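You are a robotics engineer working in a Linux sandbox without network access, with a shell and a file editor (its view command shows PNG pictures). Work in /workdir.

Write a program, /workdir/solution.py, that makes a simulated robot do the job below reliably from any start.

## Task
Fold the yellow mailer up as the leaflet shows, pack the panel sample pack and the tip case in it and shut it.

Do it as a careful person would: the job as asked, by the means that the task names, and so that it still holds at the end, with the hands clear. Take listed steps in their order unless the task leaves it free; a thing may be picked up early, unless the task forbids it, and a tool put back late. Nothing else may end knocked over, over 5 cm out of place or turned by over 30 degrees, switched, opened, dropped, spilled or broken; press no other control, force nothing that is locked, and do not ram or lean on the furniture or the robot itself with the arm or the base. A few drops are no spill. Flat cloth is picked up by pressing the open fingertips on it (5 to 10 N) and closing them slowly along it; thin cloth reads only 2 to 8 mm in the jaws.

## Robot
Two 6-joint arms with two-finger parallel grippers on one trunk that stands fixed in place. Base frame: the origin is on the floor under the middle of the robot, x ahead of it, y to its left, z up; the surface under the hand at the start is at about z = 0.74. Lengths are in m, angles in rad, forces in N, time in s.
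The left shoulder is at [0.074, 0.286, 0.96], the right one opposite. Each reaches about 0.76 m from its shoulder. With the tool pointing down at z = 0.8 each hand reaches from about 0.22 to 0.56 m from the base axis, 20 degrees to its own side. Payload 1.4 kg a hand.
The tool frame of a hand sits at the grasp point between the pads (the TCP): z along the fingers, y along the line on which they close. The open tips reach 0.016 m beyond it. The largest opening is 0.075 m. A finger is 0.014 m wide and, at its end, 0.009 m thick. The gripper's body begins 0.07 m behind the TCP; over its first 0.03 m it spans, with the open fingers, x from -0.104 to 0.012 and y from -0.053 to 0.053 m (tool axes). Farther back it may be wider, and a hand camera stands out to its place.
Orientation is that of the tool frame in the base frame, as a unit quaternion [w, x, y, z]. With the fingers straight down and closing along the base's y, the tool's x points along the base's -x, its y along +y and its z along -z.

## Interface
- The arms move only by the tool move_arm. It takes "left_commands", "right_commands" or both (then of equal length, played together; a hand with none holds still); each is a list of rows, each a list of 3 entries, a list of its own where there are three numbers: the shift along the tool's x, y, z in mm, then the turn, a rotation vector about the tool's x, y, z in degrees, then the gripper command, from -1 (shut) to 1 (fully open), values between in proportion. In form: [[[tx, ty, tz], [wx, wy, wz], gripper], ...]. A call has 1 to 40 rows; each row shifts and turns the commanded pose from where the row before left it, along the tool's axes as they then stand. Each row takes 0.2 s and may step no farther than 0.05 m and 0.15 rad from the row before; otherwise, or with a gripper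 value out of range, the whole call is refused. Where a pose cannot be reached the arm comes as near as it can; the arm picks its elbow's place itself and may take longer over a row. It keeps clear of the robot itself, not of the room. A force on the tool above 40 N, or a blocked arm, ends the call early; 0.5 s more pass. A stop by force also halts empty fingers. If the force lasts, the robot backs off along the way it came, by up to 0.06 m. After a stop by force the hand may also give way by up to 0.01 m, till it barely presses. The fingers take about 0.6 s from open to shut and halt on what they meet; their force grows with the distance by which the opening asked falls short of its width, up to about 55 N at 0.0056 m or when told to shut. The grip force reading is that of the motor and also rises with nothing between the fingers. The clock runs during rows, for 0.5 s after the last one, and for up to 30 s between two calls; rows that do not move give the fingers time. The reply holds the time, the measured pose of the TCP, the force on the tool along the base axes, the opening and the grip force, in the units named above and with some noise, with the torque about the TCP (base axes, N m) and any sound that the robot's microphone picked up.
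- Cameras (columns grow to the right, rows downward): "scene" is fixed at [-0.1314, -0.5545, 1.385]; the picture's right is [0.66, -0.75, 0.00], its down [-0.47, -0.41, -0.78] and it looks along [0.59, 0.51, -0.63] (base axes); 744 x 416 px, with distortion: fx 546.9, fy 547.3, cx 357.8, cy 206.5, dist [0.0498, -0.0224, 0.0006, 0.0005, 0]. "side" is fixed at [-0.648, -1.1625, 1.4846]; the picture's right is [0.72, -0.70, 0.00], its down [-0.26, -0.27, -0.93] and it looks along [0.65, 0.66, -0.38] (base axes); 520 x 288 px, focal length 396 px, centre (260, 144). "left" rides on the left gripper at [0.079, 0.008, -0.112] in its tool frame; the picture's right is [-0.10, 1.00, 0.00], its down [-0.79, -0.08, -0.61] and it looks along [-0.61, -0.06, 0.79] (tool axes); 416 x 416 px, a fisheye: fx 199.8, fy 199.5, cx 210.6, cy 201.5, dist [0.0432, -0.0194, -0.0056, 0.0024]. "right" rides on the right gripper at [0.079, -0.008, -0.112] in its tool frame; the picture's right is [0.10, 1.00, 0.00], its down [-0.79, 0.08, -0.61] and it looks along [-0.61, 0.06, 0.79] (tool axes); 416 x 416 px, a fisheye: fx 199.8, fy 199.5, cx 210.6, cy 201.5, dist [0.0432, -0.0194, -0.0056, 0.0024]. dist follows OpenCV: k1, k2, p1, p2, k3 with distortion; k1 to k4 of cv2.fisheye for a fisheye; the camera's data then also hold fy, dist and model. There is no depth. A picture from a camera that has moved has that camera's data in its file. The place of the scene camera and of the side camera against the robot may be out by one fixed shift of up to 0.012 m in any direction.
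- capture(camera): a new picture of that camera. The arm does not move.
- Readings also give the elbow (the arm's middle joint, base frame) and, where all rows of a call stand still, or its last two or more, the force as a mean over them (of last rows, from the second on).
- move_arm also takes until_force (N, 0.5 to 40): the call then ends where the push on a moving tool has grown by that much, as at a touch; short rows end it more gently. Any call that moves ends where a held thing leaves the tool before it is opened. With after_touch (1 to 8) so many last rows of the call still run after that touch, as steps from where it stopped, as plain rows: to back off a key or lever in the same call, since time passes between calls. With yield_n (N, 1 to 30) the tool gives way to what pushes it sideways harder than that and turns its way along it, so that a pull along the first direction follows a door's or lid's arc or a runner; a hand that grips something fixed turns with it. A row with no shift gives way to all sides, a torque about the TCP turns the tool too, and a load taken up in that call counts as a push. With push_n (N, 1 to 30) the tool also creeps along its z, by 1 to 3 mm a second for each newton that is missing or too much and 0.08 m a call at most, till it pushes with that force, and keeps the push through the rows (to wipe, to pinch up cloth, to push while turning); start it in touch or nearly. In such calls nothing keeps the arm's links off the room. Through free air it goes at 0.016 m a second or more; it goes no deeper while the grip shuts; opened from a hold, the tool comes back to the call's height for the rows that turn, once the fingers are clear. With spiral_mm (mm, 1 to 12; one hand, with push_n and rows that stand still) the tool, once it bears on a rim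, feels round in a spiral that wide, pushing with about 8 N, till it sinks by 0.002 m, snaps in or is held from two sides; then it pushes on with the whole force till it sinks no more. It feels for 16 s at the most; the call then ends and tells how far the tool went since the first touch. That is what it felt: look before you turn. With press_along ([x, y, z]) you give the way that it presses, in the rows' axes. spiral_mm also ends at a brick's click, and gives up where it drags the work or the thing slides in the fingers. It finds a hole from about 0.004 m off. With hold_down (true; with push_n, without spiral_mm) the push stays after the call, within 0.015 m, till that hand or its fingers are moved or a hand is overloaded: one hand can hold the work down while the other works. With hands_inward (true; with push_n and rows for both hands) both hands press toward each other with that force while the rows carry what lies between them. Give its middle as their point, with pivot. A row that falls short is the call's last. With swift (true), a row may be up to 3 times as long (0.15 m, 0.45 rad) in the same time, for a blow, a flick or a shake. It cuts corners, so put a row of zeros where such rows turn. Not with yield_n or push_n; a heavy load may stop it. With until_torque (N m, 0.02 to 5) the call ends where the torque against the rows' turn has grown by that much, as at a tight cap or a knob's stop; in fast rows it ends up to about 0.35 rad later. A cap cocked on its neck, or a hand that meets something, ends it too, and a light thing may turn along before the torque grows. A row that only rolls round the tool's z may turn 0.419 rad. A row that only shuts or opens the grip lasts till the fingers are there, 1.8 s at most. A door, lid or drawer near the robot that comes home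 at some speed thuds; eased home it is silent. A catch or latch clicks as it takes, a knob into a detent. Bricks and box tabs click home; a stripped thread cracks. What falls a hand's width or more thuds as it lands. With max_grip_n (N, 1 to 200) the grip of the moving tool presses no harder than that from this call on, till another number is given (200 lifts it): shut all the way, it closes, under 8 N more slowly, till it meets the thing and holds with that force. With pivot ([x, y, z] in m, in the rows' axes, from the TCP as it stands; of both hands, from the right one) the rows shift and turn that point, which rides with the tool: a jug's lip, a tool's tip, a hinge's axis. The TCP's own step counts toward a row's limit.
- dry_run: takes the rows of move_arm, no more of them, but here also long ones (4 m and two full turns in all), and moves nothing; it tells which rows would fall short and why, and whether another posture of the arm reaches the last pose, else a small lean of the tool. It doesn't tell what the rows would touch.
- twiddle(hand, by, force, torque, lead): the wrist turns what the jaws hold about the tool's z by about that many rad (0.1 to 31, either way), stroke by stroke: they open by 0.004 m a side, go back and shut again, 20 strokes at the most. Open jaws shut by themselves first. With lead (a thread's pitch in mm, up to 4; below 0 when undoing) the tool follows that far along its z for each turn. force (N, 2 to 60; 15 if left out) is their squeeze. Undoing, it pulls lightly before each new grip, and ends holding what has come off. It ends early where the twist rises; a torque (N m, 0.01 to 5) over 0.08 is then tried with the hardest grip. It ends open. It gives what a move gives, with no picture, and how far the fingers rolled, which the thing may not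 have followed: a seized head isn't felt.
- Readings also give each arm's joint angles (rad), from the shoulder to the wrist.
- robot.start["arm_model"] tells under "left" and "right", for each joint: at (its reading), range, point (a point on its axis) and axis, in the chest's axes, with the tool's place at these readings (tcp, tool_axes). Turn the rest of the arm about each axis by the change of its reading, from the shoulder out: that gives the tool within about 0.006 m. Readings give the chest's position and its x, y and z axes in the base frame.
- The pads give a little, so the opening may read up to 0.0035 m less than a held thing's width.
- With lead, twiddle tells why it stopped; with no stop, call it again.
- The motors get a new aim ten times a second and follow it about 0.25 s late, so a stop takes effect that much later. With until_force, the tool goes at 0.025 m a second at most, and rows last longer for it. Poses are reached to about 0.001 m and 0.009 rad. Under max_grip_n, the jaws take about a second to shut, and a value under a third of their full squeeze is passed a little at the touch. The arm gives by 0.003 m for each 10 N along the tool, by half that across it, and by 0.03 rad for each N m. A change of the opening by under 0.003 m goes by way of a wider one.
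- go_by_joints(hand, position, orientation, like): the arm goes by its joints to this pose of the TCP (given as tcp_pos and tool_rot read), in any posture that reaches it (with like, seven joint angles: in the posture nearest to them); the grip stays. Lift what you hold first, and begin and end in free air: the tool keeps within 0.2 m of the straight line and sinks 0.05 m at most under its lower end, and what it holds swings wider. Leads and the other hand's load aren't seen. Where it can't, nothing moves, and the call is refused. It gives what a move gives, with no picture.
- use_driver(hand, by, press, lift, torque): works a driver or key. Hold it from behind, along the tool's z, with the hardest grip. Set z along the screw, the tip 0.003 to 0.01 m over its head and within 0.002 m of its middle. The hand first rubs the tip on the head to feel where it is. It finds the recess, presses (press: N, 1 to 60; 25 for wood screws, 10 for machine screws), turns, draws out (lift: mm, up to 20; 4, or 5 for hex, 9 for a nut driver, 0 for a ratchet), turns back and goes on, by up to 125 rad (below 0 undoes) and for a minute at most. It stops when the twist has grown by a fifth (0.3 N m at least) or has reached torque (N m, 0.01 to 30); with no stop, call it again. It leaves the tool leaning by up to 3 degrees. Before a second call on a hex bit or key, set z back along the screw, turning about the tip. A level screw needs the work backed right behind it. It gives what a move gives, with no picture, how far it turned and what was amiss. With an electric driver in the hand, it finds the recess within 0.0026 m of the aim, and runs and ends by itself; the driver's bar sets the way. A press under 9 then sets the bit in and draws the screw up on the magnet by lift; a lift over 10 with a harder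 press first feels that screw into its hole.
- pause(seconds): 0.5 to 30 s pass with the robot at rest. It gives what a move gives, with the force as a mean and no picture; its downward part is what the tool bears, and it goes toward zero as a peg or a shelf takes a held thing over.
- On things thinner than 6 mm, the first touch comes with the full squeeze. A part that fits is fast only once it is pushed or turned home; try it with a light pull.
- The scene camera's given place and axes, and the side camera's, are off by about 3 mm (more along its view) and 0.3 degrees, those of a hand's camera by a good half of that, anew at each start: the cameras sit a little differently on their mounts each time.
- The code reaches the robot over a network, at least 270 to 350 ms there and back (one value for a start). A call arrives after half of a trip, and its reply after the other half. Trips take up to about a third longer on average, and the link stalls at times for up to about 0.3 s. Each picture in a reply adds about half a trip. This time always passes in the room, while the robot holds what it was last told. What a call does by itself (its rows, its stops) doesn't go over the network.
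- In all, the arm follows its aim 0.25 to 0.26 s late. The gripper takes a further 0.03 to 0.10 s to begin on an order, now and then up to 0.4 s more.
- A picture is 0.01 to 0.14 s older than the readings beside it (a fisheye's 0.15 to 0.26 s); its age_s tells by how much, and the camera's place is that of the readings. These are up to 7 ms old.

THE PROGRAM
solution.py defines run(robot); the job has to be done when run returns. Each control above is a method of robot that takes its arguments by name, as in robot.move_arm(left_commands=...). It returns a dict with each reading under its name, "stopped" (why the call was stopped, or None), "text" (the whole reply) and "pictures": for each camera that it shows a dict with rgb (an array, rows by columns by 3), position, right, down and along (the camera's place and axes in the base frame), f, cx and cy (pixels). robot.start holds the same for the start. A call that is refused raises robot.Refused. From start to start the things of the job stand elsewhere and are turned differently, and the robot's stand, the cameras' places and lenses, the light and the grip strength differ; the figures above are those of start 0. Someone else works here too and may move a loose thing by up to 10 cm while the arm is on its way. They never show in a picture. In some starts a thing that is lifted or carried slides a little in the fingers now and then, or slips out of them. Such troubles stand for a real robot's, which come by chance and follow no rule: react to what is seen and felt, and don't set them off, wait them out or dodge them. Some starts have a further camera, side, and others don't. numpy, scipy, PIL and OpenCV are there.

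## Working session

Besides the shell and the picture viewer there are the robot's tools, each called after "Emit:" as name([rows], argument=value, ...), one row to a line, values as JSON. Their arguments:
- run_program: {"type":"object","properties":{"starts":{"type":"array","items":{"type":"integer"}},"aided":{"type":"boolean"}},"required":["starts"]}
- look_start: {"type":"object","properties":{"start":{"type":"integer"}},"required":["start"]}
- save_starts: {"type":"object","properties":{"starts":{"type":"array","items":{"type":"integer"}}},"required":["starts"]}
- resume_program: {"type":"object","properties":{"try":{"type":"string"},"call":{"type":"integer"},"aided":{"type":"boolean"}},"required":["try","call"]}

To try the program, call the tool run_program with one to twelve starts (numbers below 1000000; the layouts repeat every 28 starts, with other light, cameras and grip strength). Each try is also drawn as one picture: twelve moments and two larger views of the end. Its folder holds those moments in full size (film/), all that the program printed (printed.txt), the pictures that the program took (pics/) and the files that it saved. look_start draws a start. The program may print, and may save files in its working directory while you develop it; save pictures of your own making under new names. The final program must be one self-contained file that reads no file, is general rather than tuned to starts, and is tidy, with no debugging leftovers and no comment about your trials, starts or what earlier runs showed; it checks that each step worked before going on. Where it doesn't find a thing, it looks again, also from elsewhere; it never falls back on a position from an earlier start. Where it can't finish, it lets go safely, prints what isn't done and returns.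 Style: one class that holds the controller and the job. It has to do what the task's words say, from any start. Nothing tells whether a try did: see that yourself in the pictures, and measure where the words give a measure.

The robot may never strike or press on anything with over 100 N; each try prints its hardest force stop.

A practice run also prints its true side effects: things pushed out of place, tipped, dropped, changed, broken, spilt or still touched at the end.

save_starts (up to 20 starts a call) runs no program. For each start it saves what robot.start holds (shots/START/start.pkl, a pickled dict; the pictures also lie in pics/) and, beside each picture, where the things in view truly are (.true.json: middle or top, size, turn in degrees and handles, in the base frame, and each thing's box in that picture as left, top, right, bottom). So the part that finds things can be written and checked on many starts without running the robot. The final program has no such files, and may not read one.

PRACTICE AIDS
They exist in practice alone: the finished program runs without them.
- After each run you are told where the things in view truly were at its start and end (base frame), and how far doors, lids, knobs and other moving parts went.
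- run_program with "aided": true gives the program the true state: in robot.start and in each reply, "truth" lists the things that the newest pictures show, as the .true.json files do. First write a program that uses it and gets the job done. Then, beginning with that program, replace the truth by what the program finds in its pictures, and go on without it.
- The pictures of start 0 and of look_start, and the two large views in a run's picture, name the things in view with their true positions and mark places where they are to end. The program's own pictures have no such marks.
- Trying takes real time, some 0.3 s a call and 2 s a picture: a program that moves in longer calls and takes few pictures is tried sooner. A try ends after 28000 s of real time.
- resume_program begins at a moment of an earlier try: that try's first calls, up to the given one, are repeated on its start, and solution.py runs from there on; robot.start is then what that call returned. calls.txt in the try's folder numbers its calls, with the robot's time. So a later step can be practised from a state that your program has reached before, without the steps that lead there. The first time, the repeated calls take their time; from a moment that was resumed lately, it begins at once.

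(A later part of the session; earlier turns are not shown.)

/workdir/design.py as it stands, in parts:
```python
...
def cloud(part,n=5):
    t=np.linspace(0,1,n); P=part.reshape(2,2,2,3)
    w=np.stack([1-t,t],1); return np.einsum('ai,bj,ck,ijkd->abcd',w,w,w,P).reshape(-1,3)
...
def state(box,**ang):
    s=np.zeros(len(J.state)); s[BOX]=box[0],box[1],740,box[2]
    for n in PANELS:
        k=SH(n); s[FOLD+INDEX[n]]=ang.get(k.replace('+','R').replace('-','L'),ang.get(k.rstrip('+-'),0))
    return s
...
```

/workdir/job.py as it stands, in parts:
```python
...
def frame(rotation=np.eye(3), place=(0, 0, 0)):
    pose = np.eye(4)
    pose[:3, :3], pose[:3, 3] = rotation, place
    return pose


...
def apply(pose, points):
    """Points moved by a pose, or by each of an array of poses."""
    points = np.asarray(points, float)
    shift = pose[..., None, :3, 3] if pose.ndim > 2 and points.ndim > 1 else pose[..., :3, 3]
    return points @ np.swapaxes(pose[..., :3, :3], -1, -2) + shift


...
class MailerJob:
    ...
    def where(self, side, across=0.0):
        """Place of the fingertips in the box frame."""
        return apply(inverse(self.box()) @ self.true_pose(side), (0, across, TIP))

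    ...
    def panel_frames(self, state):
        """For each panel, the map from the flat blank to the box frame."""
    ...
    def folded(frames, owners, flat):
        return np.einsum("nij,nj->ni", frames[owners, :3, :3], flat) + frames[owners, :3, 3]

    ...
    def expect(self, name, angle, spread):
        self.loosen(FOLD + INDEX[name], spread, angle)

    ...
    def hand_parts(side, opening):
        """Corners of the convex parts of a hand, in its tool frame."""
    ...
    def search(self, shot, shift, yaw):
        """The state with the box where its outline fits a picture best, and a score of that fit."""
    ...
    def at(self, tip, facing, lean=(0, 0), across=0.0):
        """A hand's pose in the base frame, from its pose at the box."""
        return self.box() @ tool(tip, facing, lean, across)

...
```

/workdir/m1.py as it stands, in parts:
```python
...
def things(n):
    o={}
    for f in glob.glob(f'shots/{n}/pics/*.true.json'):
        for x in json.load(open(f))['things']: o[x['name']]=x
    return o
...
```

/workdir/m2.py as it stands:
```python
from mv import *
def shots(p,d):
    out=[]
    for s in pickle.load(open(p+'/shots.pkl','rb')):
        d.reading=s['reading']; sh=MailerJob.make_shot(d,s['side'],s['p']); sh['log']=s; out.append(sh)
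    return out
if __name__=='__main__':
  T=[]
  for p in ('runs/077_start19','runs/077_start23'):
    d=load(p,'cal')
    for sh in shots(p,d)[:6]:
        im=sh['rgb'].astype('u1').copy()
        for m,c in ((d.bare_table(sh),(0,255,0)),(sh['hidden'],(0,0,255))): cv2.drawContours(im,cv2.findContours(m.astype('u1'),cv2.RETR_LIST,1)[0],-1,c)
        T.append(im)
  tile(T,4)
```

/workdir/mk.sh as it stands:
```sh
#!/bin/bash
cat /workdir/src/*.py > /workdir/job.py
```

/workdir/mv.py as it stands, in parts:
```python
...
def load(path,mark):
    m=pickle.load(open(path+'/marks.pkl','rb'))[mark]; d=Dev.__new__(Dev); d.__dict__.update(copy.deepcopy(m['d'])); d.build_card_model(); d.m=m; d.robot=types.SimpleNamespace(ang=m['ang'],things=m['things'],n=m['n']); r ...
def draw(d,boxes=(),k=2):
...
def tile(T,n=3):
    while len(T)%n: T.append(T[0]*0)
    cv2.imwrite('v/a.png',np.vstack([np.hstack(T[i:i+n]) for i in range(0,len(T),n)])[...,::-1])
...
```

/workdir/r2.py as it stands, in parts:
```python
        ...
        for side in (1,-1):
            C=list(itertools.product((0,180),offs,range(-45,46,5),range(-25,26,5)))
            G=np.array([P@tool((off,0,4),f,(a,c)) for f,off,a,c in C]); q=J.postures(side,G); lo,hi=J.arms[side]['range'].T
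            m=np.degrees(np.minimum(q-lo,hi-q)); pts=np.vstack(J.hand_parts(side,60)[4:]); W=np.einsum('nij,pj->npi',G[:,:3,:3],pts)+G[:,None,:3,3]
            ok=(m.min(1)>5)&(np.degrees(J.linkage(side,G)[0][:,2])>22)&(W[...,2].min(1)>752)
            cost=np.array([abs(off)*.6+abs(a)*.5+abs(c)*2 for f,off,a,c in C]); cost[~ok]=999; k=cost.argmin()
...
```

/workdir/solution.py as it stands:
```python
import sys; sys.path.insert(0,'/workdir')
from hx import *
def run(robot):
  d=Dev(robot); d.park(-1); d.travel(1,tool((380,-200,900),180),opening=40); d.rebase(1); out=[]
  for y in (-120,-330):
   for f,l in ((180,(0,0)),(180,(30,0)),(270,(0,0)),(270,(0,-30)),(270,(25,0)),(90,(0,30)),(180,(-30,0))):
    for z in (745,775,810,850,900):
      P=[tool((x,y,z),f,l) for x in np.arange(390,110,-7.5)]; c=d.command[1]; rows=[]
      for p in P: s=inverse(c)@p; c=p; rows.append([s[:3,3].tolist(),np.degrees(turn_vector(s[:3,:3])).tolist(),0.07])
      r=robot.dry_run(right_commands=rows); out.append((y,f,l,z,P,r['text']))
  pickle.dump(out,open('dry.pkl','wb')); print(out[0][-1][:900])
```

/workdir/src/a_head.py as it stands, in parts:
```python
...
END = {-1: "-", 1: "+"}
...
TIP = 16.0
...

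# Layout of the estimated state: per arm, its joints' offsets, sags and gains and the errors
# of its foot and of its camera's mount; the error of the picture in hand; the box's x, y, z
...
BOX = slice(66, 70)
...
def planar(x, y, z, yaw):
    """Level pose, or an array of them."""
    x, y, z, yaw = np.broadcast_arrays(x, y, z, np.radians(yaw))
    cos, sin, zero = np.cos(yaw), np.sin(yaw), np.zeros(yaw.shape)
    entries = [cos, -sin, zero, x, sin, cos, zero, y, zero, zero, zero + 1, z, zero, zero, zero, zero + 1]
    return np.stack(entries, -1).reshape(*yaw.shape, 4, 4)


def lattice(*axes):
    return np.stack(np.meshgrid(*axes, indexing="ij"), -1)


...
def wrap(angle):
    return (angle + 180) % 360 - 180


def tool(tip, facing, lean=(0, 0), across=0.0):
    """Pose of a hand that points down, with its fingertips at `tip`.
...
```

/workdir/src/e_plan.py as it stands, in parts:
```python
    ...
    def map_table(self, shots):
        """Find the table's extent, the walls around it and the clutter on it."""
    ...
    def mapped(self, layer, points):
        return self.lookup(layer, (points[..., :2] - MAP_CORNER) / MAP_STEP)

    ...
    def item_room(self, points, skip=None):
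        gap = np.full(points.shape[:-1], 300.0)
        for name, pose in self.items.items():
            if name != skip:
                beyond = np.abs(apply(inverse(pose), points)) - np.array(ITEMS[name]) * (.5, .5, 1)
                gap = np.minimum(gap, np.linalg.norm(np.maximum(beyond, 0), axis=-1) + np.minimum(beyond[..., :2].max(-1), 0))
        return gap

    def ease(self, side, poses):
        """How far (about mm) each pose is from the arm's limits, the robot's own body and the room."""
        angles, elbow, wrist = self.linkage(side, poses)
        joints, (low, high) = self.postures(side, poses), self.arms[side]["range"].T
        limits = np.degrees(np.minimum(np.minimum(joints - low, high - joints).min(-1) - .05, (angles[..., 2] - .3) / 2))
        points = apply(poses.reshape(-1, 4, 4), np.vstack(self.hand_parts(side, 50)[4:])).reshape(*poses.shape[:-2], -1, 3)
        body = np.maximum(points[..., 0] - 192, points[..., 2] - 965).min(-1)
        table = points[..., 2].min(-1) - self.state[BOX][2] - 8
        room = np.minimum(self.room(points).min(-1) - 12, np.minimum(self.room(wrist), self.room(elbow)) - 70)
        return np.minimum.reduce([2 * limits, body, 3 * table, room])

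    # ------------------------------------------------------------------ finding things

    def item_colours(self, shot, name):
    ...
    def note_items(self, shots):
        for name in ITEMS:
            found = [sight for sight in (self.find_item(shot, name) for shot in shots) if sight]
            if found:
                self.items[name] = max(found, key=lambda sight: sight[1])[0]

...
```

Emit:
run_program(starts=[24])

```text
start 24: the program ran to its end; ended at 25 s after 72 calls; force stops 0; side effects: none; picture: runs/078_start24/film.png
truly, at the start (base frame, m): yellow mailer middle [0.398, -0.156, 0.741], turned -148.0 degrees; panel sample pack middle [0.55, 0.115, 0.749], turned 170.0 degrees; yellow mailer inside top [0.4, -0.159, 0.743], turned -148.0 degrees; tip case middle [0.737, -0.101, 0.748], turned 7.0 degrees; yellow mailer right back ear middle [0.35, -0.283, 0.741], turned to 0.0 degrees (shut 90.0, open 0.0); yellow mailer right outer wall middle [0.299, -0.219, 0.741], turned to -0.0 degrees (shut 90.0, open 0.0); yellow mailer right wall top middle [0.271, -0.236, 0.741], turned to 0.0 degrees (shut 90.0, open 0.0); yellow mailer right inner wall middle [0.243, -0.253, 0.741], turned to 0.0 degrees (shut 90.0, open 0.0); yellow mailer right lid wing middle [0.404, -0.349, 0.741], turned to 0.0 degrees (shut 90.0, open 0.0); yellow mailer back wall middle [0.443, -0.226, 0.741], turned to -0.0 degrees (shut 90.0, open 0.0); yellow mailer left front ear middle [0.446, -0.028, 0.741], turned to -0.0 degrees (shut 90.0, open 0.0); yellow mailer lid middle [0.487, -0.295, 0.741], turned to -0.0 degrees (shut 90.0, open 0.0); yellow mailer right front ear middle [0.263, -0.144, 0.741], turned to -0.0 degrees (shut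 90.0, open 0.0); yellow mailer front wall middle [0.354, -0.085, 0.741], turned to 0.0 degrees (shut 90.0, open 0.0); brake nut middle [0.223, -0.407, 0.747], turned -135.0 degrees; driver card middle [0.297, -0.46, 0.76], turned -130.0 degrees
truly, at the end (base frame, m): yellow mailer middle [0.398, -0.156, 0.741], turned -148.0 degrees; panel sample pack middle [0.55, 0.115, 0.749], turned 170.0 degrees; yellow mailer inside top [0.4, -0.159, 0.743], turned -148.0 degrees; tip case middle [0.737, -0.101, 0.748], turned 7.0 degrees; yellow mailer back wall middle [0.443, -0.226, 0.741], turned to -0.0 degrees (shut 90.0, open 0.0); yellow mailer right outer wall middle [0.299, -0.219, 0.741], turned to -0.0 degrees (shut 90.0, open 0.0); yellow mailer right back ear middle [0.35, -0.283, 0.741], turned to 0.0 degrees (shut 90.0, open 0.0); yellow mailer right wall top middle [0.271, -0.236, 0.741], turned to 0.0 degrees (shut 90.0, open 0.0); yellow mailer front wall middle [0.354, -0.085, 0.741], turned to 0.0 degrees (shut 90.0, open 0.0); yellow mailer right front ear middle [0.263, -0.144, 0.741], turned to -0.0 degrees (shut 90.0, open 0.0); yellow mailer lid middle [0.487, -0.295, 0.741], turned to -0.0 degrees (shut 90.0, open 0.0); yellow mailer right inner wall middle [0.243, -0.253, 0.741], turned to 0.0 degrees (shut 90.0, open 0.0); yellow mailer right lid wing middle [0.404, -0.349, 0.741], turned to 0.0 degrees (shut 90.0, open 0.0); yellow mailer left back ear middle [0.534, -0.167, 0.741], turned to 0.0 degrees (shut 90.0, open 0.0); yellow mailer left outer wall middle [0.498, -0.093, 0.741], turned to -0.0 degrees (shut 90.0, open 0.0); yellow mailer left front ear middle [0.446, -0.028, 0.741], turned to -0.0 degrees (shut 90.0, open 0.0)
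truly, parts that move: yellow mailer right back ear turns from 90 (shut) to 0 (open) degrees: 0 at the start, 0 to 0 on the way, 0 at the end; yellow mailer right outer wall turns from 90 (shut) to 0 (open) degrees: -0 at the start, -0 to -0 on the way, -0 at the end; yellow mailer right wall top turns from 90 (shut) to 0 (open) degrees: 0 at the start, 0 to 0 on the way, 0 at the end; yellow mailer right inner wall turns from 90 (shut) to 0 (open) degrees: 0 at the start, 0 to 0 on the way, 0 at the end; yellow mailer right lid wing turns from 90 (shut) to 0 (open) degrees: 0 at the start, 0 to 0 on the way, 0 at the end; yellow mailer back wall turns from 90 (shut) to 0 (open) degrees: -0 at the start, -0 to -0 on the way, -0 at the end; yellow mailer left front ear turns from 90 (shut) to 0 (open) degrees: -0 at the start, -0 to -0 on the way, -0 at the end; yellow mailer lid turns from 90 (shut) to 0 (open) degrees: -0 at the start, -0 to -0 on the way, -0 at the end
right hand would fall short: row 31, 32, 33, 34, 35, 36, 37, 38 (row 31: the arm would meet the robot's body; short by 0.008 m and 0.0 rad; no clear posture reaches the last pose from here)
```

```bash
cd /workdir; cat > g3.py <<'E'
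from design import *
D=pickle.load(open('runs/078_start24/dry.pkl','rb')); last=None
parts=J.hand_parts(1,40); pts=[cloud(p,6) for p in parts]
for y,f,l,z,P,t in D:
    m=re.search(r'row (\d+): ([^;]*); short by ([\d.]+)',t)
    if (y,f,l)!=last: print('\n',y,f,l,end=': '); last=(y,f,l)
    if not m or 'body' not in m[2]: print('-' if not m else m[2][-14:],end=' | '); continue
    p=P[int(m[1])-1]; p=frame(place=(4,0,0))@p; d=[]
    for q in pts:
        w=apply(p,q); d.append(np.linalg.norm(np.maximum(np.c_[w[:,0]-165,w[:,2]-845,795-w[:,2]],0),axis=1).min())
    W=apply(p,np.vstack(pts)); k=W[:,0].argmin()
    print(f'z{z} tip{apply(p,(0,0,16))[0]:.0f} d{min(d):.0f}p{np.argmin(d)} min({W[k,0]:.0f},{W[k,2]:.0f})',end=' | ')
E
python3 g3.py
```

```text
 -120 180 (0, 0): z745 tip169 d0p0 min(73,866) | z775 tip169 d0p0 min(73,896) | z810 tip169 d0p0 min(73,931) | z850 tip169 d5p0 min(73,971) | - | 
 -120 180 (30, 0):  the shoulder) |  the shoulder) |  the shoulder) |  the shoulder) |  the shoulder) | 
 -120 270 (0, 0): z745 tip214 d0p4 min(161,831) | z775 tip206 d1p1 min(154,861) | z810 tip199 d2p0 min(146,896) | z850 tip184 d5p0 min(131,936) | - | 
 -120 270 (0, -30): z745 tip206 d0p1 min(154,860) | z775 tip206 d0p1 min(154,890) | z810 tip199 d0p0 min(146,925) | z850 tip192 d2p0 min(138,965) | - | 
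 -120 270 (25, 0): z745 tip176 d0p0 min(154,756) | z775 tip176 d0p0 min(154,786) | z810 tip184 d0p0 min(161,821) |  the shoulder) |  the shoulder) | 
 -120 90 (0, 30):  the shoulder) |  the shoulder) |  the shoulder) |  the shoulder) |  the shoulder) | 
 -120 180 (-30, 0): z745 tip319 d0p6 min(159,830) | z775 tip319 d4p6 min(159,860) | z810 tip199 d4p0 min(39,895) | z850 tip169 d2p0 min(9,935) | - | 
 -330 180 (0, 0): z745 tip199 d21p6 min(103,866) | z775 tip192 d15p3 min(95,896) | z810 tip214 d40p2 min(118,931) | z850 tip214 d43p0 min(118,971) | z900 tip184 d57p0 min(88,1021) | 
 -330 180 (30, 0): z745 tip139 d0p1 min(116,898) | z775 tip154 d0p0 min(131,928) |  the shoulder) |  the shoulder) |  the shoulder) | 
 -330 270 (0, 0): z745 tip214 d0p4 min(161,831) | z775 tip206 d1p1 min(154,861) | z810 tip199 d2p0 min(146,896) | z850 tip184 d5p0 min(131,936) | z900 tip169 d55p0 min(116,986) | 
 -330 270 (0, -30):  the shoulder) |  the shoulder) |  the shoulder) |  the shoulder) |  the shoulder) | 
 -330 270 (25, 0): z745 tip176 d0p0 min(154,756) | z775 tip184 d0p0 min(161,786) | z810 tip184 d0p0 min(161,821) | z850 tip176 d13p0 min(154,861) |  the shoulder) | 
 -330 90 (0, 30): z745 tip206 d0p3 min(153,877) | z775 tip206 d0p3 min(153,907) | z810 tip199 d0p2 min(146,942) | z850 tip192 d2p2 min(138,982) | z900 tip169 d52p2 min(116,1032) | 
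 -330 180 (-30, 0): z745 tip319 d0p6 min(159,830) | z775 tip319 d4p6 min(159,860) | z810 tip259 d22p6 min(99,895) | z850 tip266 d62p6 min(106,935) | z900 tip274 d112p6 min(114,985) | 
```

```bash
cd /workdir
python3 - <<'E'
s=open('src/e_plan.py').read()
a=s.index('        points = apply(poses.reshape(-1, 4, 4)'); b=s.index('        table = points[')
s=s[:a]+'''        parts = self.hand_parts(side, 50)
        points = np.vstack([parts[1][4:], parts[3][4:]] + [(part + part[np.arange(8) ^ 4]) / 2 for part in parts[4:]] + parts[4:])
        points = apply(poses, np.unique(points, axis=0))
        body = np.maximum(points[..., 0] - 175, points[..., 2] - 857).min(-1)
        body = np.minimum(body, np.linalg.norm(points[..., :2] - self.arms[side]["points"][0, :2], axis=-1).min(-1) - 70)
'''+s[b:]
open('src/e_plan.py','w').write(s)
E
./mk.sh; sed -i 's/range(-25,26,5)/range(-15,16,5)/; s/>22)/>13)/; s/m.min(1)>5/m.min(1)>3.5/' r2.py; python3 r2.py | grep -E "^( 0| 3|10|17|24|25|14|11| 9) "
```

```text
 0 | tip (597,-129,121) s468 r (0, 5, 5) over100 | pan (489,55,30) s544 l (0, 0, 0) over161
 3 | tip (634,-64,105) s570 l (15, 45, 10) over140 | pan (449,-22,42) s427 l (0, 0, 0) over136
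 9 | tip (663,-67,39) s596 r (0, -40, 0) over42 | pan (489,114,-43) s603 l (0, 0, 0) over80
10 | tip (571,-113,89) s458 r (0, 0, 0) over103 | pan (421,41,19) s462 l (0, 0, 0) over165
11 | tip (684,-50,-174) s634 r (0, 45, 0) over61 | pan (507,83,-157) s590 l (0, 0, 0) over164
14 | tip (659,-73,156) s586 r (15, 45, 0) over68 | pan (531,-33,-98) s498 r (0, 15, 0) over133
17 | tip (649,-110,110) s539 l (38, 45, 15) over122 | pan (494,61,113) s555 l (0, 0, 0) over79
24 | tip (737,-101,7) s636 r (-38, -45, 0) over17 | pan (550,115,170) s665 l (0, 10, 0) over132
25 | tip (669,11,-128) s680 r (15, 45, -5) over1 | pan (621,90,174) s711 l (0, 30, 0) over100
```

```bash
cd /workdir; python3 - <<'E'
s=open('src/a_head.py').read()
s=s.replace('''# Layout of the estimated state''','''# The hands' most demanding poses in each step, for work on the side x > 0: the working (1) or
# the other (-1) hand, its fingertips in the box frame, its facing and its lean.
STEPS = {
    "book": [(1, (50, -76, 24), 0, (0, 0)), (1, (50, 143, 80), 0, (0, 12)), (1, (50, -5, 108), 0, (0, -20)),
             (-1, (-60, 95, 5), 180, (-38, 8)), (-1, (-130, 100, 110), 180, (-30, 0))],
    "front": [(1, (55, -112, 32), 0, (30, 0)), (1, (55, -10, 20), 0, (30, 0)), (-1, (-62, 22, 5), 180, (-30, -8))],
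    "ears": [(1, (165, 75, 20), -90, (43, -15)), (1, (160, 20, 28), 0, (43, -20)), (1, (55, 35, 18), 0, (43, -20)),
             (1, (165, -66, 20), 0, (43, -12)), (1, (60, -30, 20), 0, (43, 14)), (-1, (-38, -56, 24), 180, (-27, -6))],
    "roll": [(1, (225, -8, 12), -90, (40, -33)), (1, (64, -8, 76), -90, (35, -33)), (1, (75, -8, 17), -90, (0, -33)),
             (-1, (-85, 22, 30), -90, (0, -44)), (-1, (-85, -8, 35), -90, (0, -33))],
    "pack": [(1, (4, 28, 8), 0, (10, -18)), (1, (4, -13, 22), 0, (10, 0)), (1, (4, 0, 100), 0, (25, -18))],
    "wing": [(1, (150, 70, 105), 0, (55, 0)), (1, (54, 25, 105), 0, (55, 0)), (-1, (-85, -8, 35), -90, (0, -33))],
    "tuck": [(1, (120, 85, 185), -90, (15, -35)), (1, (20, 20, 150), -90, (15, -35)), (-1, (-64, 62, 111), 180, (-66, 0)),
             (-1, (-150, 62, 135), 180, (-66, 0)), (1, (85, -8, 35), -90, (0, -33))],
    "shut": [(1, (0, 50, 205), 0, (25, 0)), (1, (0, 30, 150), 0, (25, -35)), (1, (0, -50, 60), 0, (25, -20))],
}

# Layout of the estimated state''')
open('src/a_head.py','w').write(s)
s=open('src/e_plan.py').read()
s=s.replace('''    # ------------------------------------------------------------------ finding things
''','''    def footprint(self):
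        frames = self.panel_frames(self.state)
        return np.vstack([self.folded(frames, self.edge_owner[::4], self.edge_point[::4]),
                          self.folded(frames, self.face_owner[::5], self.face_point[::5])])

    def fitness(self, step, side, places):
        """How much room a step has with the box at each of the places (x, y, z, yaw), and what that costs."""
        boxes = planar(*places.T)
        keys = [(side * hand, tool((side * x, y, z), 90 + side * (facing - 90), (side * lean[0], lean[1])))
                for hand, (x, y, z), facing, lean in STEPS[step]]
        points = [self.footprint()] + [apply(pose, (0, 0, TIP)) for _, pose in keys]
        points = apply(boxes, np.vstack(points + [lattice((-214, 214), (110, 165), 20).reshape(-1, 3)] * (step == "book")))
        floor = apply(boxes, lattice((-75, 75), (-40, 85 if step == "book" else 45), 0).reshape(-1, 3))
        room = np.minimum.reduce([self.ease(hand, boxes @ pose) for hand, pose in keys]
                                 + [self.room(points).min(1) - 6, self.mapped(self.support, floor).min(1) + 8])
        return room, 3 * np.maximum(22 - room, 0) + 25 * np.maximum(6 - room, 0) + 4 * np.maximum(20 - self.item_room(points).min(1), 0)

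    def route(self, side, hold, judge):
        """The cheapest way to slide the box, held by one hand, to a place that `judge` likes: cost, room there, places."""
        start = self.state[BOX]
        axes = [np.arange(start[0] % 15 + 210, 520, 15), np.arange(start[1] % 20 - 440, 160, 20), start[3] % 10 + np.arange(-270, 90, 10)]
        places = lattice(axes[0], axes[1], start[2], axes[2])[:, :, 0]
        node = np.unravel_index(np.linalg.norm(np.concatenate([places[..., :2] - start[:2], wrap(places[..., 3:] - start[3])], -1), axis=-1).argmin(), places.shape[:3])
        boxes = planar(*np.moveaxis(places, -1, 0))
        ease = self.ease(side, boxes @ hold)
        open_ = ease >= min(2, ease[node])
        points = apply(boxes[open_], self.footprint())
        toll = np.full(ease.shape, np.inf)
        toll[open_] = (2 + np.maximum(8 - ease[open_], 0) + 1.5 * np.maximum(14 - self.room(points).min(1), 0)
                       + .3 * np.maximum(12 - self.item_room(points).min(1), 0) + .1 * np.maximum(120 - points[..., 0].min(1), 0))
        away = np.abs(places[..., 3] + 90)
        room, end = np.full(ease.shape, -100.0), 3000 + 10 * away
        room[open_ & (away < 66)], end[open_ & (away < 66)] = judge(places[open_ & (away < 66)])
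        total = end = np.where(open_, end, np.inf)
        for _ in range(50):
            total = np.minimum(end, ndimage.minimum_filter(total + toll, 3, mode=("nearest", "nearest", "wrap")))
        way, cost = [], total[node]
        while total[node] < end[node] and len(way) < 50:
            around = (node + lattice(*[(0, -1, 1)] * 3).reshape(-1, 3)) % ease.shape
            around = around[np.abs(around - node)[:, :2].max(1) < 2]
            node = tuple(around[(total + toll)[tuple(around.T)].argmin()])
            way.append(places[node])
        return cost, room[node], way

    # ------------------------------------------------------------------ finding things
''')
open('src/e_plan.py','w').write(s)
E
./mk.sh; cat > m6.py <<'E'
from m2 import *
T=[]
for p in sorted(glob.glob('runs/%s*'%sys.argv[1])):
    d=load(p,'cal')
    if not hasattr(d,'table_colour'): d.table_colour={}; d.items={}; S=shots(p,d); d.map_table(S); d.note_items(S); d.map_table(S)
    items=d.items; d.items={}; print(p[5:],d.state[BOX]); bx=[]
    lv=[(d.ease(s,np.array([d.at((x,-83,0),f),d.at((x,-65,22),f,(0,45)),d.at((x,-83,70),f)])).min().round(),s,x,f) for s in (1,-1) for x in (-55,-35,35,55) for f in (0,180)]; print('  lever',max(lv))
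    for s in (1,-1):
      for e in (1,-1):
        t0=time.time(); c,r,w=d.route(s,tool((50*e,-54,24),90-90*e),lambda pl:d.fitness('book',s,pl)); print('  ',s,e,'cost%.0f room%.0f'%(c,r),len(w),w[-1] if w else '',round(time.time()-t0,1))
        if s==e and w: st=d.state.copy(); st[BOX]=w[-1]; bx.append((st,(0,255,0) if s>0 else (255,120,120)))
    d.items=items; T.append(draw(d,bx)); d.items={}
    G=lattice(np.arange(240,500,15),np.arange(-400,140,20),d.state[BOX][2],np.arange(-150,-29,10)).reshape(-1,4)
    for n,a in (('back',62),('front',85)): d.expect(n,a,1)
    o='  '
    for step in STEPS:
      if step=='pack':
        for e in '+-':
          for n in ('outer','top','inner','front ear','back ear'): d.expect(n+e,90,1)
        d.expect('back',85,1)
      if step!='book':
       for s in (1,-1): r,c=d.fitness(step,s,G); k=c.argmin(); o+=f' {step}{END[s]} {r[k]:.0f}{tuple(G[k,[0,1,3]].astype(int).tolist())}n{(r>6).sum()}'
    print(o)
tile(T)
E
python3 m6.py 077
```

```text
077_start19 [ 420.9   -5.8  740.1 -122.3]
  lever (np.float64(8.0), 1, 55, 0)
   1 1 cost58 room7 6 [ 330.9   54.2  740.1 -122.3] 7.3
   1 -1 cost624 room1 5 [ 345.9  -45.8  740.1 -112.3] 8.6
   -1 1 cost55 room9 8 [ 315.9  154.2  740.1 -132.3] 0.4
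   -1 -1 cost30 room17 8 [330.9 154.2 740.1 -82.3] 0.4
   front+ 22(315, -20, -70)n680 front- 28(315, -80, -120)n692 ears+ 24(345, 80, -90)n125 ears- 23(345, -40, -110)n205 roll+ 27(375, 120, -90)n126 roll- 27(405, -60, -120)n92 pack+ 24(270, -160, -100)n2353 pack- 26(270, -160, -90)n2232 wing+ 23(315, -120, -120)n854 wing- 30(315, -140, -60)n762 tuck+ 22(330, -160, -60)n485 tuck- 26(345, 20, -110)n470 shut+ 22(300, -120, -60)n1091 shut- 22(300, 0, -120)n959
077_start2 [ 252.8 -270.6  742.1  -96.7]
  lever (np.float64(-31.0), 1, 55, 180)
   1 1 cost67 room12 5 [ 327.8 -190.6  742.1  -56.7] 2.0
   1 -1 cost68 room12 6 [ 327.8 -190.6  742.1  -56.7] 1.4
   -1 1 cost697 room-17 0  2.8
   -1 -1 cost697 room-17 0  0.8
   front+ 23(345, -180, -80)n158 front- 22(315, -240, -110)n257 ears+ 24(345, -80, -90)n15 ears- 17(345, -280, -90)n9 roll+ 24(375, -220, -90)n54 roll- 15(375, -240, -90)n7 pack+ 23(270, -340, -100)n1879 pack- 23(315, -140, -100)n362 wing+ 22(330, -180, -120)n350 wing- 25(315, -380, -60)n493 tuck+ 24(315, -400, -60)n330 tuck- 19(360, -160, -120)n9 shut+ 22(330, -220, -80)n1266 shut- 23(360, -100, -60)n123
077_start23 [ 290.9 -218.5  742.2   12.1]
  lever (np.float64(24.0), 1, 35, 180)
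   1 1 cost359 room9 7 [ 320.9 -158.5  742.2  -47.9] 4.6
   1 -1 cost57 room9 6 [ 320.9 -158.5  742.2  -47.9] 0.8
   -1 1 cost1124 room-26 26 [ 365.9  -58.5  742.2 -147.9] 1.0
   -1 -1 cost217 room4 7 [320.9 -98.5 742.2 -57.9] 1.1
   front+ 30(330, -120, -70)n226 front- 22(315, -240, -110)n357 ears+ 17(345, 0, -90)n20 ears- 19(330, -220, -100)n15 roll+ 20(375, -20, -90)n27 roll- 13(360, -140, -90)n2 pack+ 23(270, -340, -100)n2141 pack- 23(285, -160, -100)n941 wing+ 28(315, -160, -120)n473 wing- 25(315, -300, -60)n449 tuck+ 24(315, -300, -60)n306 tuck- 24(315, -120, -120)n61 shut+ 22(330, -160, -80)n1365 shut- 23(315, -40, -110)n394
```

```bash
cd /workdir; cat > r3.py <<'E'
from m1 import *
for n in range(28):
    if n==7: continue
    m=things(n)['yellow mailer']; J.state[BOX]=m['centre'][0]*1000,m['centre'][1]*1000,740,m['yaw']
    def lv(roll,lean=(0,)): return max((float(J.ease(s,np.array([J.at((x,-83,0),f,(l,0)),J.at((x,-65,22),f,(l,roll)),J.at((x,-83,60),f,(l,0))])).min().round()),s,x,f,l) for s in (1,-1) for x in (-65,-35,35,65) for f in (0,180) for l in lean)
    print(n,J.state[BOX][[0,1,3]],lv(45),lv(35),lv(45,(-20,0,20)))
E
python3 r3.py
```

```text
0 [ 332. -103.  138.] (51.0, 1, -35, 0, 0) (51.0, 1, -35, 0, 0) (54.0, 1, -65, 0, 20)
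1 [ 287. -122. -132.] (25.0, 1, -65, 0, 0) (25.0, 1, -65, 0, 0) (25.0, 1, -65, 0, 0)
2 [ 264. -273.  -97.] (-33.0, 1, 65, 180, 0) (-33.0, 1, 65, 180, 0) (-32.0, 1, -65, 0, -20)
3 [ 360. -335. -141.] (27.0, 1, 35, 0, 0) (44.0, 1, -35, 0, 0) (50.0, 1, -65, 0, 20)
4 [ 410.   -2. -107.] (-18.0, 1, 65, 0, 0) (14.0, 1, 65, 0, 0) (31.0, 1, 65, 0, 20)
5 [ 462. -110. -165.] (47.0, 1, 65, 0, 0) (47.0, 1, 65, 0, 0) (67.0, 1, 35, 0, 20)
6 [ 323.  -22. -117.] (20.0, 1, -35, 0, 0) (34.0, 1, -35, 0, 0) (33.0, 1, -65, 0, 20)
8 [ 339. -149. -176.] (55.0, 1, -35, 0, 0) (55.0, 1, -35, 0, 0) (72.0, 1, -65, 0, 20)
9 [ 316. -138. -108.] (19.0, 1, -35, 0, 0) (28.0, 1, -65, 0, 0) (19.0, 1, -35, 0, 0)
10 [ 263. -205. -154.] (21.0, 1, -65, 0, 0) (21.0, 1, -65, 0, 0) (21.0, 1, -65, 0, 0)
11 [ 376.  -81. -175.] (50.0, 1, 35, 0, 0) (50.0, 1, 35, 0, 0) (56.0, 1, -35, 0, 20)
12 [ 345. -197.  159.] (58.0, 1, -35, 0, 0) (58.0, 1, -35, 0, 0) (68.0, 1, -65, 0, 20)
13 [ 309. -202. -170.] (65.0, 1, -65, 0, 0) (65.0, 1, -65, 0, 0) (65.0, 1, -65, 0, 0)
14 [ 309. -195. -138.] (51.0, 1, -65, 0, 0) (51.0, 1, -65, 0, 0) (51.0, 1, -65, 0, 0)
15 [ 276. -243.  175.] (65.0, 1, -65, 0, 0) (67.0, 1, -65, 0, 0) (65.0, 1, -65, 0, 0)
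16 [ 308. -127. -136.] (49.0, 1, -65, 0, 0) (49.0, 1, -65, 0, 0) (49.0, 1, -65, 0, 0)
17 [ 313. -295. -126.] (32.0, 1, -65, 0, 0) (48.0, 1, -65, 0, 0) (32.0, 1, -65, 0, 0)
18 [ 314. -193.  -93.] (6.0, 1, -65, 0, 0) (6.0, 1, -65, 0, 0) (6.0, 1, -65, 0, 0)
19 [ 417.   -6. -122.] (15.0, 1, 65, 0, 0) (37.0, 1, 65, 0, 0) (56.0, 1, 65, 0, 20)
20 [ 241. -280. -163.] (10.0, 1, -65, 0, 0) (10.0, 1, -65, 0, 0) (10.0, 1, -65, 0, 0)
21 [ 238. -217.  114.] (-2.0, 1, -65, 0, 0) (16.0, 1, -65, 0, 0) (4.0, 1, -35, 0, -20)
22 [ 323. -167. -135.] (48.0, 1, -65, 0, 0) (59.0, 1, -65, 0, 0) (48.0, 1, -65, 0, 0)
23 [ 296. -217.   12.] (72.0, 1, 65, 180, 0) (76.0, 1, 65, 180, 0) (72.0, 1, 65, 180, 0)
24 [ 398. -156. -148.] (64.0, 1, 35, 0, 0) (65.0, 1, 35, 0, 0) (70.0, 1, -35, 0, 20)
25 [ 391.  -99. -131.] (43.0, 1, 65, 0, 0) (58.0, 1, 35, 0, 0) (56.0, 1, -35, 0, 20)
26 [ 253. -220. -111.] (-30.0, 1, -65, 0, 0) (-30.0, 1, -65, 0, 0) (-19.0, 1, -65, 0, -20)
27 [ 236. -142. -167.] (11.0, 1, -65, 0, 0) (11.0, 1, -65, 0, 0) (11.0, 1, -65, 0, 0)
```

```bash
cd /workdir; cat runs/*/printed.txt | grep -E "STOP|SHORT" | sed -E 's/#[0-9]+//; s/[0-9]+(\.[0-9]+)?/N/g' | sort | uniq -c | sort -rn | head -20; python3 - <<'E'
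import pickle
m=pickle.load(open('runs/076_start24/marks.pkl','rb')); r=list(m.values())[-1]['d']['reading']; print(r['text'][:900]); print([k for k in r])
E
grep -h -A3 -m2 "stopped" runs/07[3-6]*/calls.txt | head; sed -n 1,4p runs/076_start24/calls.txt | cut -c1-200; cat runs/076_start24/solution.py | tail -n +3
```

```text
     15   SHORT right row N (row N: the arm would meet the robot's body; short by N m and N rad)
     14   STOP stopped in row N (right hand): the force on the tool passed its limit at N N (the readings are from after the
      9   SHORT left  row N (row N: joint N at its end (N is at the shoulder); short by N m and N rad)
      7   SHORT left  row N (row N: the arm would meet the other arm; short by N m and N rad)
      6   STOP stopped in row N (right hand): the held thing left the tool; the commanded pose is now the measured one
      6   STOP stopped in row N (right hand): the force on the tool passed its limit at N N (the readings are from after th
      6   SHORT left  row N (row N: the arm would meet the robot's body; short by N m and N rad)
      5 STOP stopped in row N (right hand): the force on the tool changed by as muc
      5   STOP stopped in row N (left hand): the force on the tool passed its limit at N N (the readings are from after the 
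      3 STOP stopped in row N (right hand): the force on the tool passed its limit 
      3   STOP stopped in row N (left hand): the arm was blocked (forearm on something outside); the commanded pose is now t
      3   SHORT right row N (row N: the arm would meet the other arm; short by N m and N rad)
      2 STOP stopped in row N (right hand): the force on the tool changed by as much as was asked; the commanded pose now lies on the row's line, as far along as the tool got
      2 SHORT row N (row N: the arm would meet the robot's body; short by N m and N rad)
      2 SHORT row N (row N: the arm would meet the other arm; short by N m and N rad)
      2 SHORT row N (row N: joint N at its end (N is at the shoulder); short by N m and N rad)
      2   STOP stopped in row N (left hand): the held thing left the tool; the commanded pose is now the measured one
      2   SHORT left  row N (row N: the arm can't take that pose from this posture; short by N m and N rad)
      1 STOP stopped in row N (right hand): the held thing left the tool; the comma
      1 STOP stopped in row N (right hand): the force on the tool passed its limit
t: 1084.2
left_tcp_pos: [0.2851, -0.0138, 0.9067]
left_tool_rot: [0.196, 0.371, 0.859, -0.295]
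left_ft_force: [0.3, -0.2, -0.5]
left_wrist_torque: [0.02, 0.02, 0.02]
left_gripper_width: 0.0557
left_grasp_force: 0.1
left_joint angles: [0.773, 0.138, 0.0, 2.107, 0.276, 1.176, 0.084]
left_elbow: [0.1003, 0.2617, 1.2211]
right_tcp_pos: [0.3467, -0.2066, 0.8744]
right_tool_rot: [-0.281, 0.778, -0.56, -0.038]
right_ft_force: [-1.1, -0.5, -1.8]
right_wrist_torque: [0.06, -0.02, 0.01]
right_gripper_width: 0.0595
right_grasp_force: 0.1
right_joint angles: [0.218, -0.131, 0.0, 2.452, 0.421, 1.143, -1.587]
right_elbow: [0.0445, -0.301, 1.2221]
right joints allow a turn about the tool's z of: [3.84, -0.349]
chest position: [-0.0005, 0.0006, 0.9598]
chest axes: [[1.0, 0.0, 0.0], [0.0, 1.0, 0.0], [0.0, 0.0, 1.0]]
stops so far: 1, the hardest at 42 N
['stopped', 'text', 't', 'left_tcp_pos', 'left_tool_rot', 'left_ft_force', 'left_wrist_torque', 'left_gripper_width', 'left_grasp_force', 'left_joint angles', 'left_elbow', 'right_tcp_pos', 'right_tool_rot', 'right_ft_force', 'right_wrist_torque', 'right_gripper_width', 'right_grasp_force', 'right_joint angles', 'right_elbow', "right joints allow a turn about the tool's z of", 'chest position', 'chest axes', 'stops so far', 'truth']
1 2.5 s move_arm
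2 4.5 s move_arm
3 4.8 s capture
4 8.5 s move_arm
def run(robot):
  d=Dev(robot,'075','again'); d.oracle=1
  def jaws(place,pitch,opening): return d.box()@frame(turn((np.radians(pitch),0,0)),place)@tool((0,-opening/2,3),0,(25,0)),opening
  def down():
    d.look(1); d.rebase(1)
    d.move(1,jaws((0,-22,95),20,60),jaws((0,-22,64),20,60),step=5)
    d.stay(1,12,push_n=6,press_along=d.downward(1)); d.stay(1,6,push_n=14,press_along=d.downward(1)); d.note('14N',1)
  try:
    d.wait(30); d.note('stays',1)
    down()
    for k in range(4): d.wait(30)
    d.rise(1,110); d.note('after120',1)
    down()
    c=d.command[1]; d.play({1:[(c@frame(place=(0,-(60-w)/2+(60-w)*.2,0)),w) for w in (54,48,44,40,36,36,36)]}); d.note('pinch',1)
    d.wait(10); d.rebase(1); p=d.true_pose(1)
    d.move(1,raised(p,8),(raised(p,14)@frame(place=(0,6,0)),50),raised(p,60),step=3); d.note('free',1)
    d.wait(30); d.note('later',1)
  finally: d.save()
```

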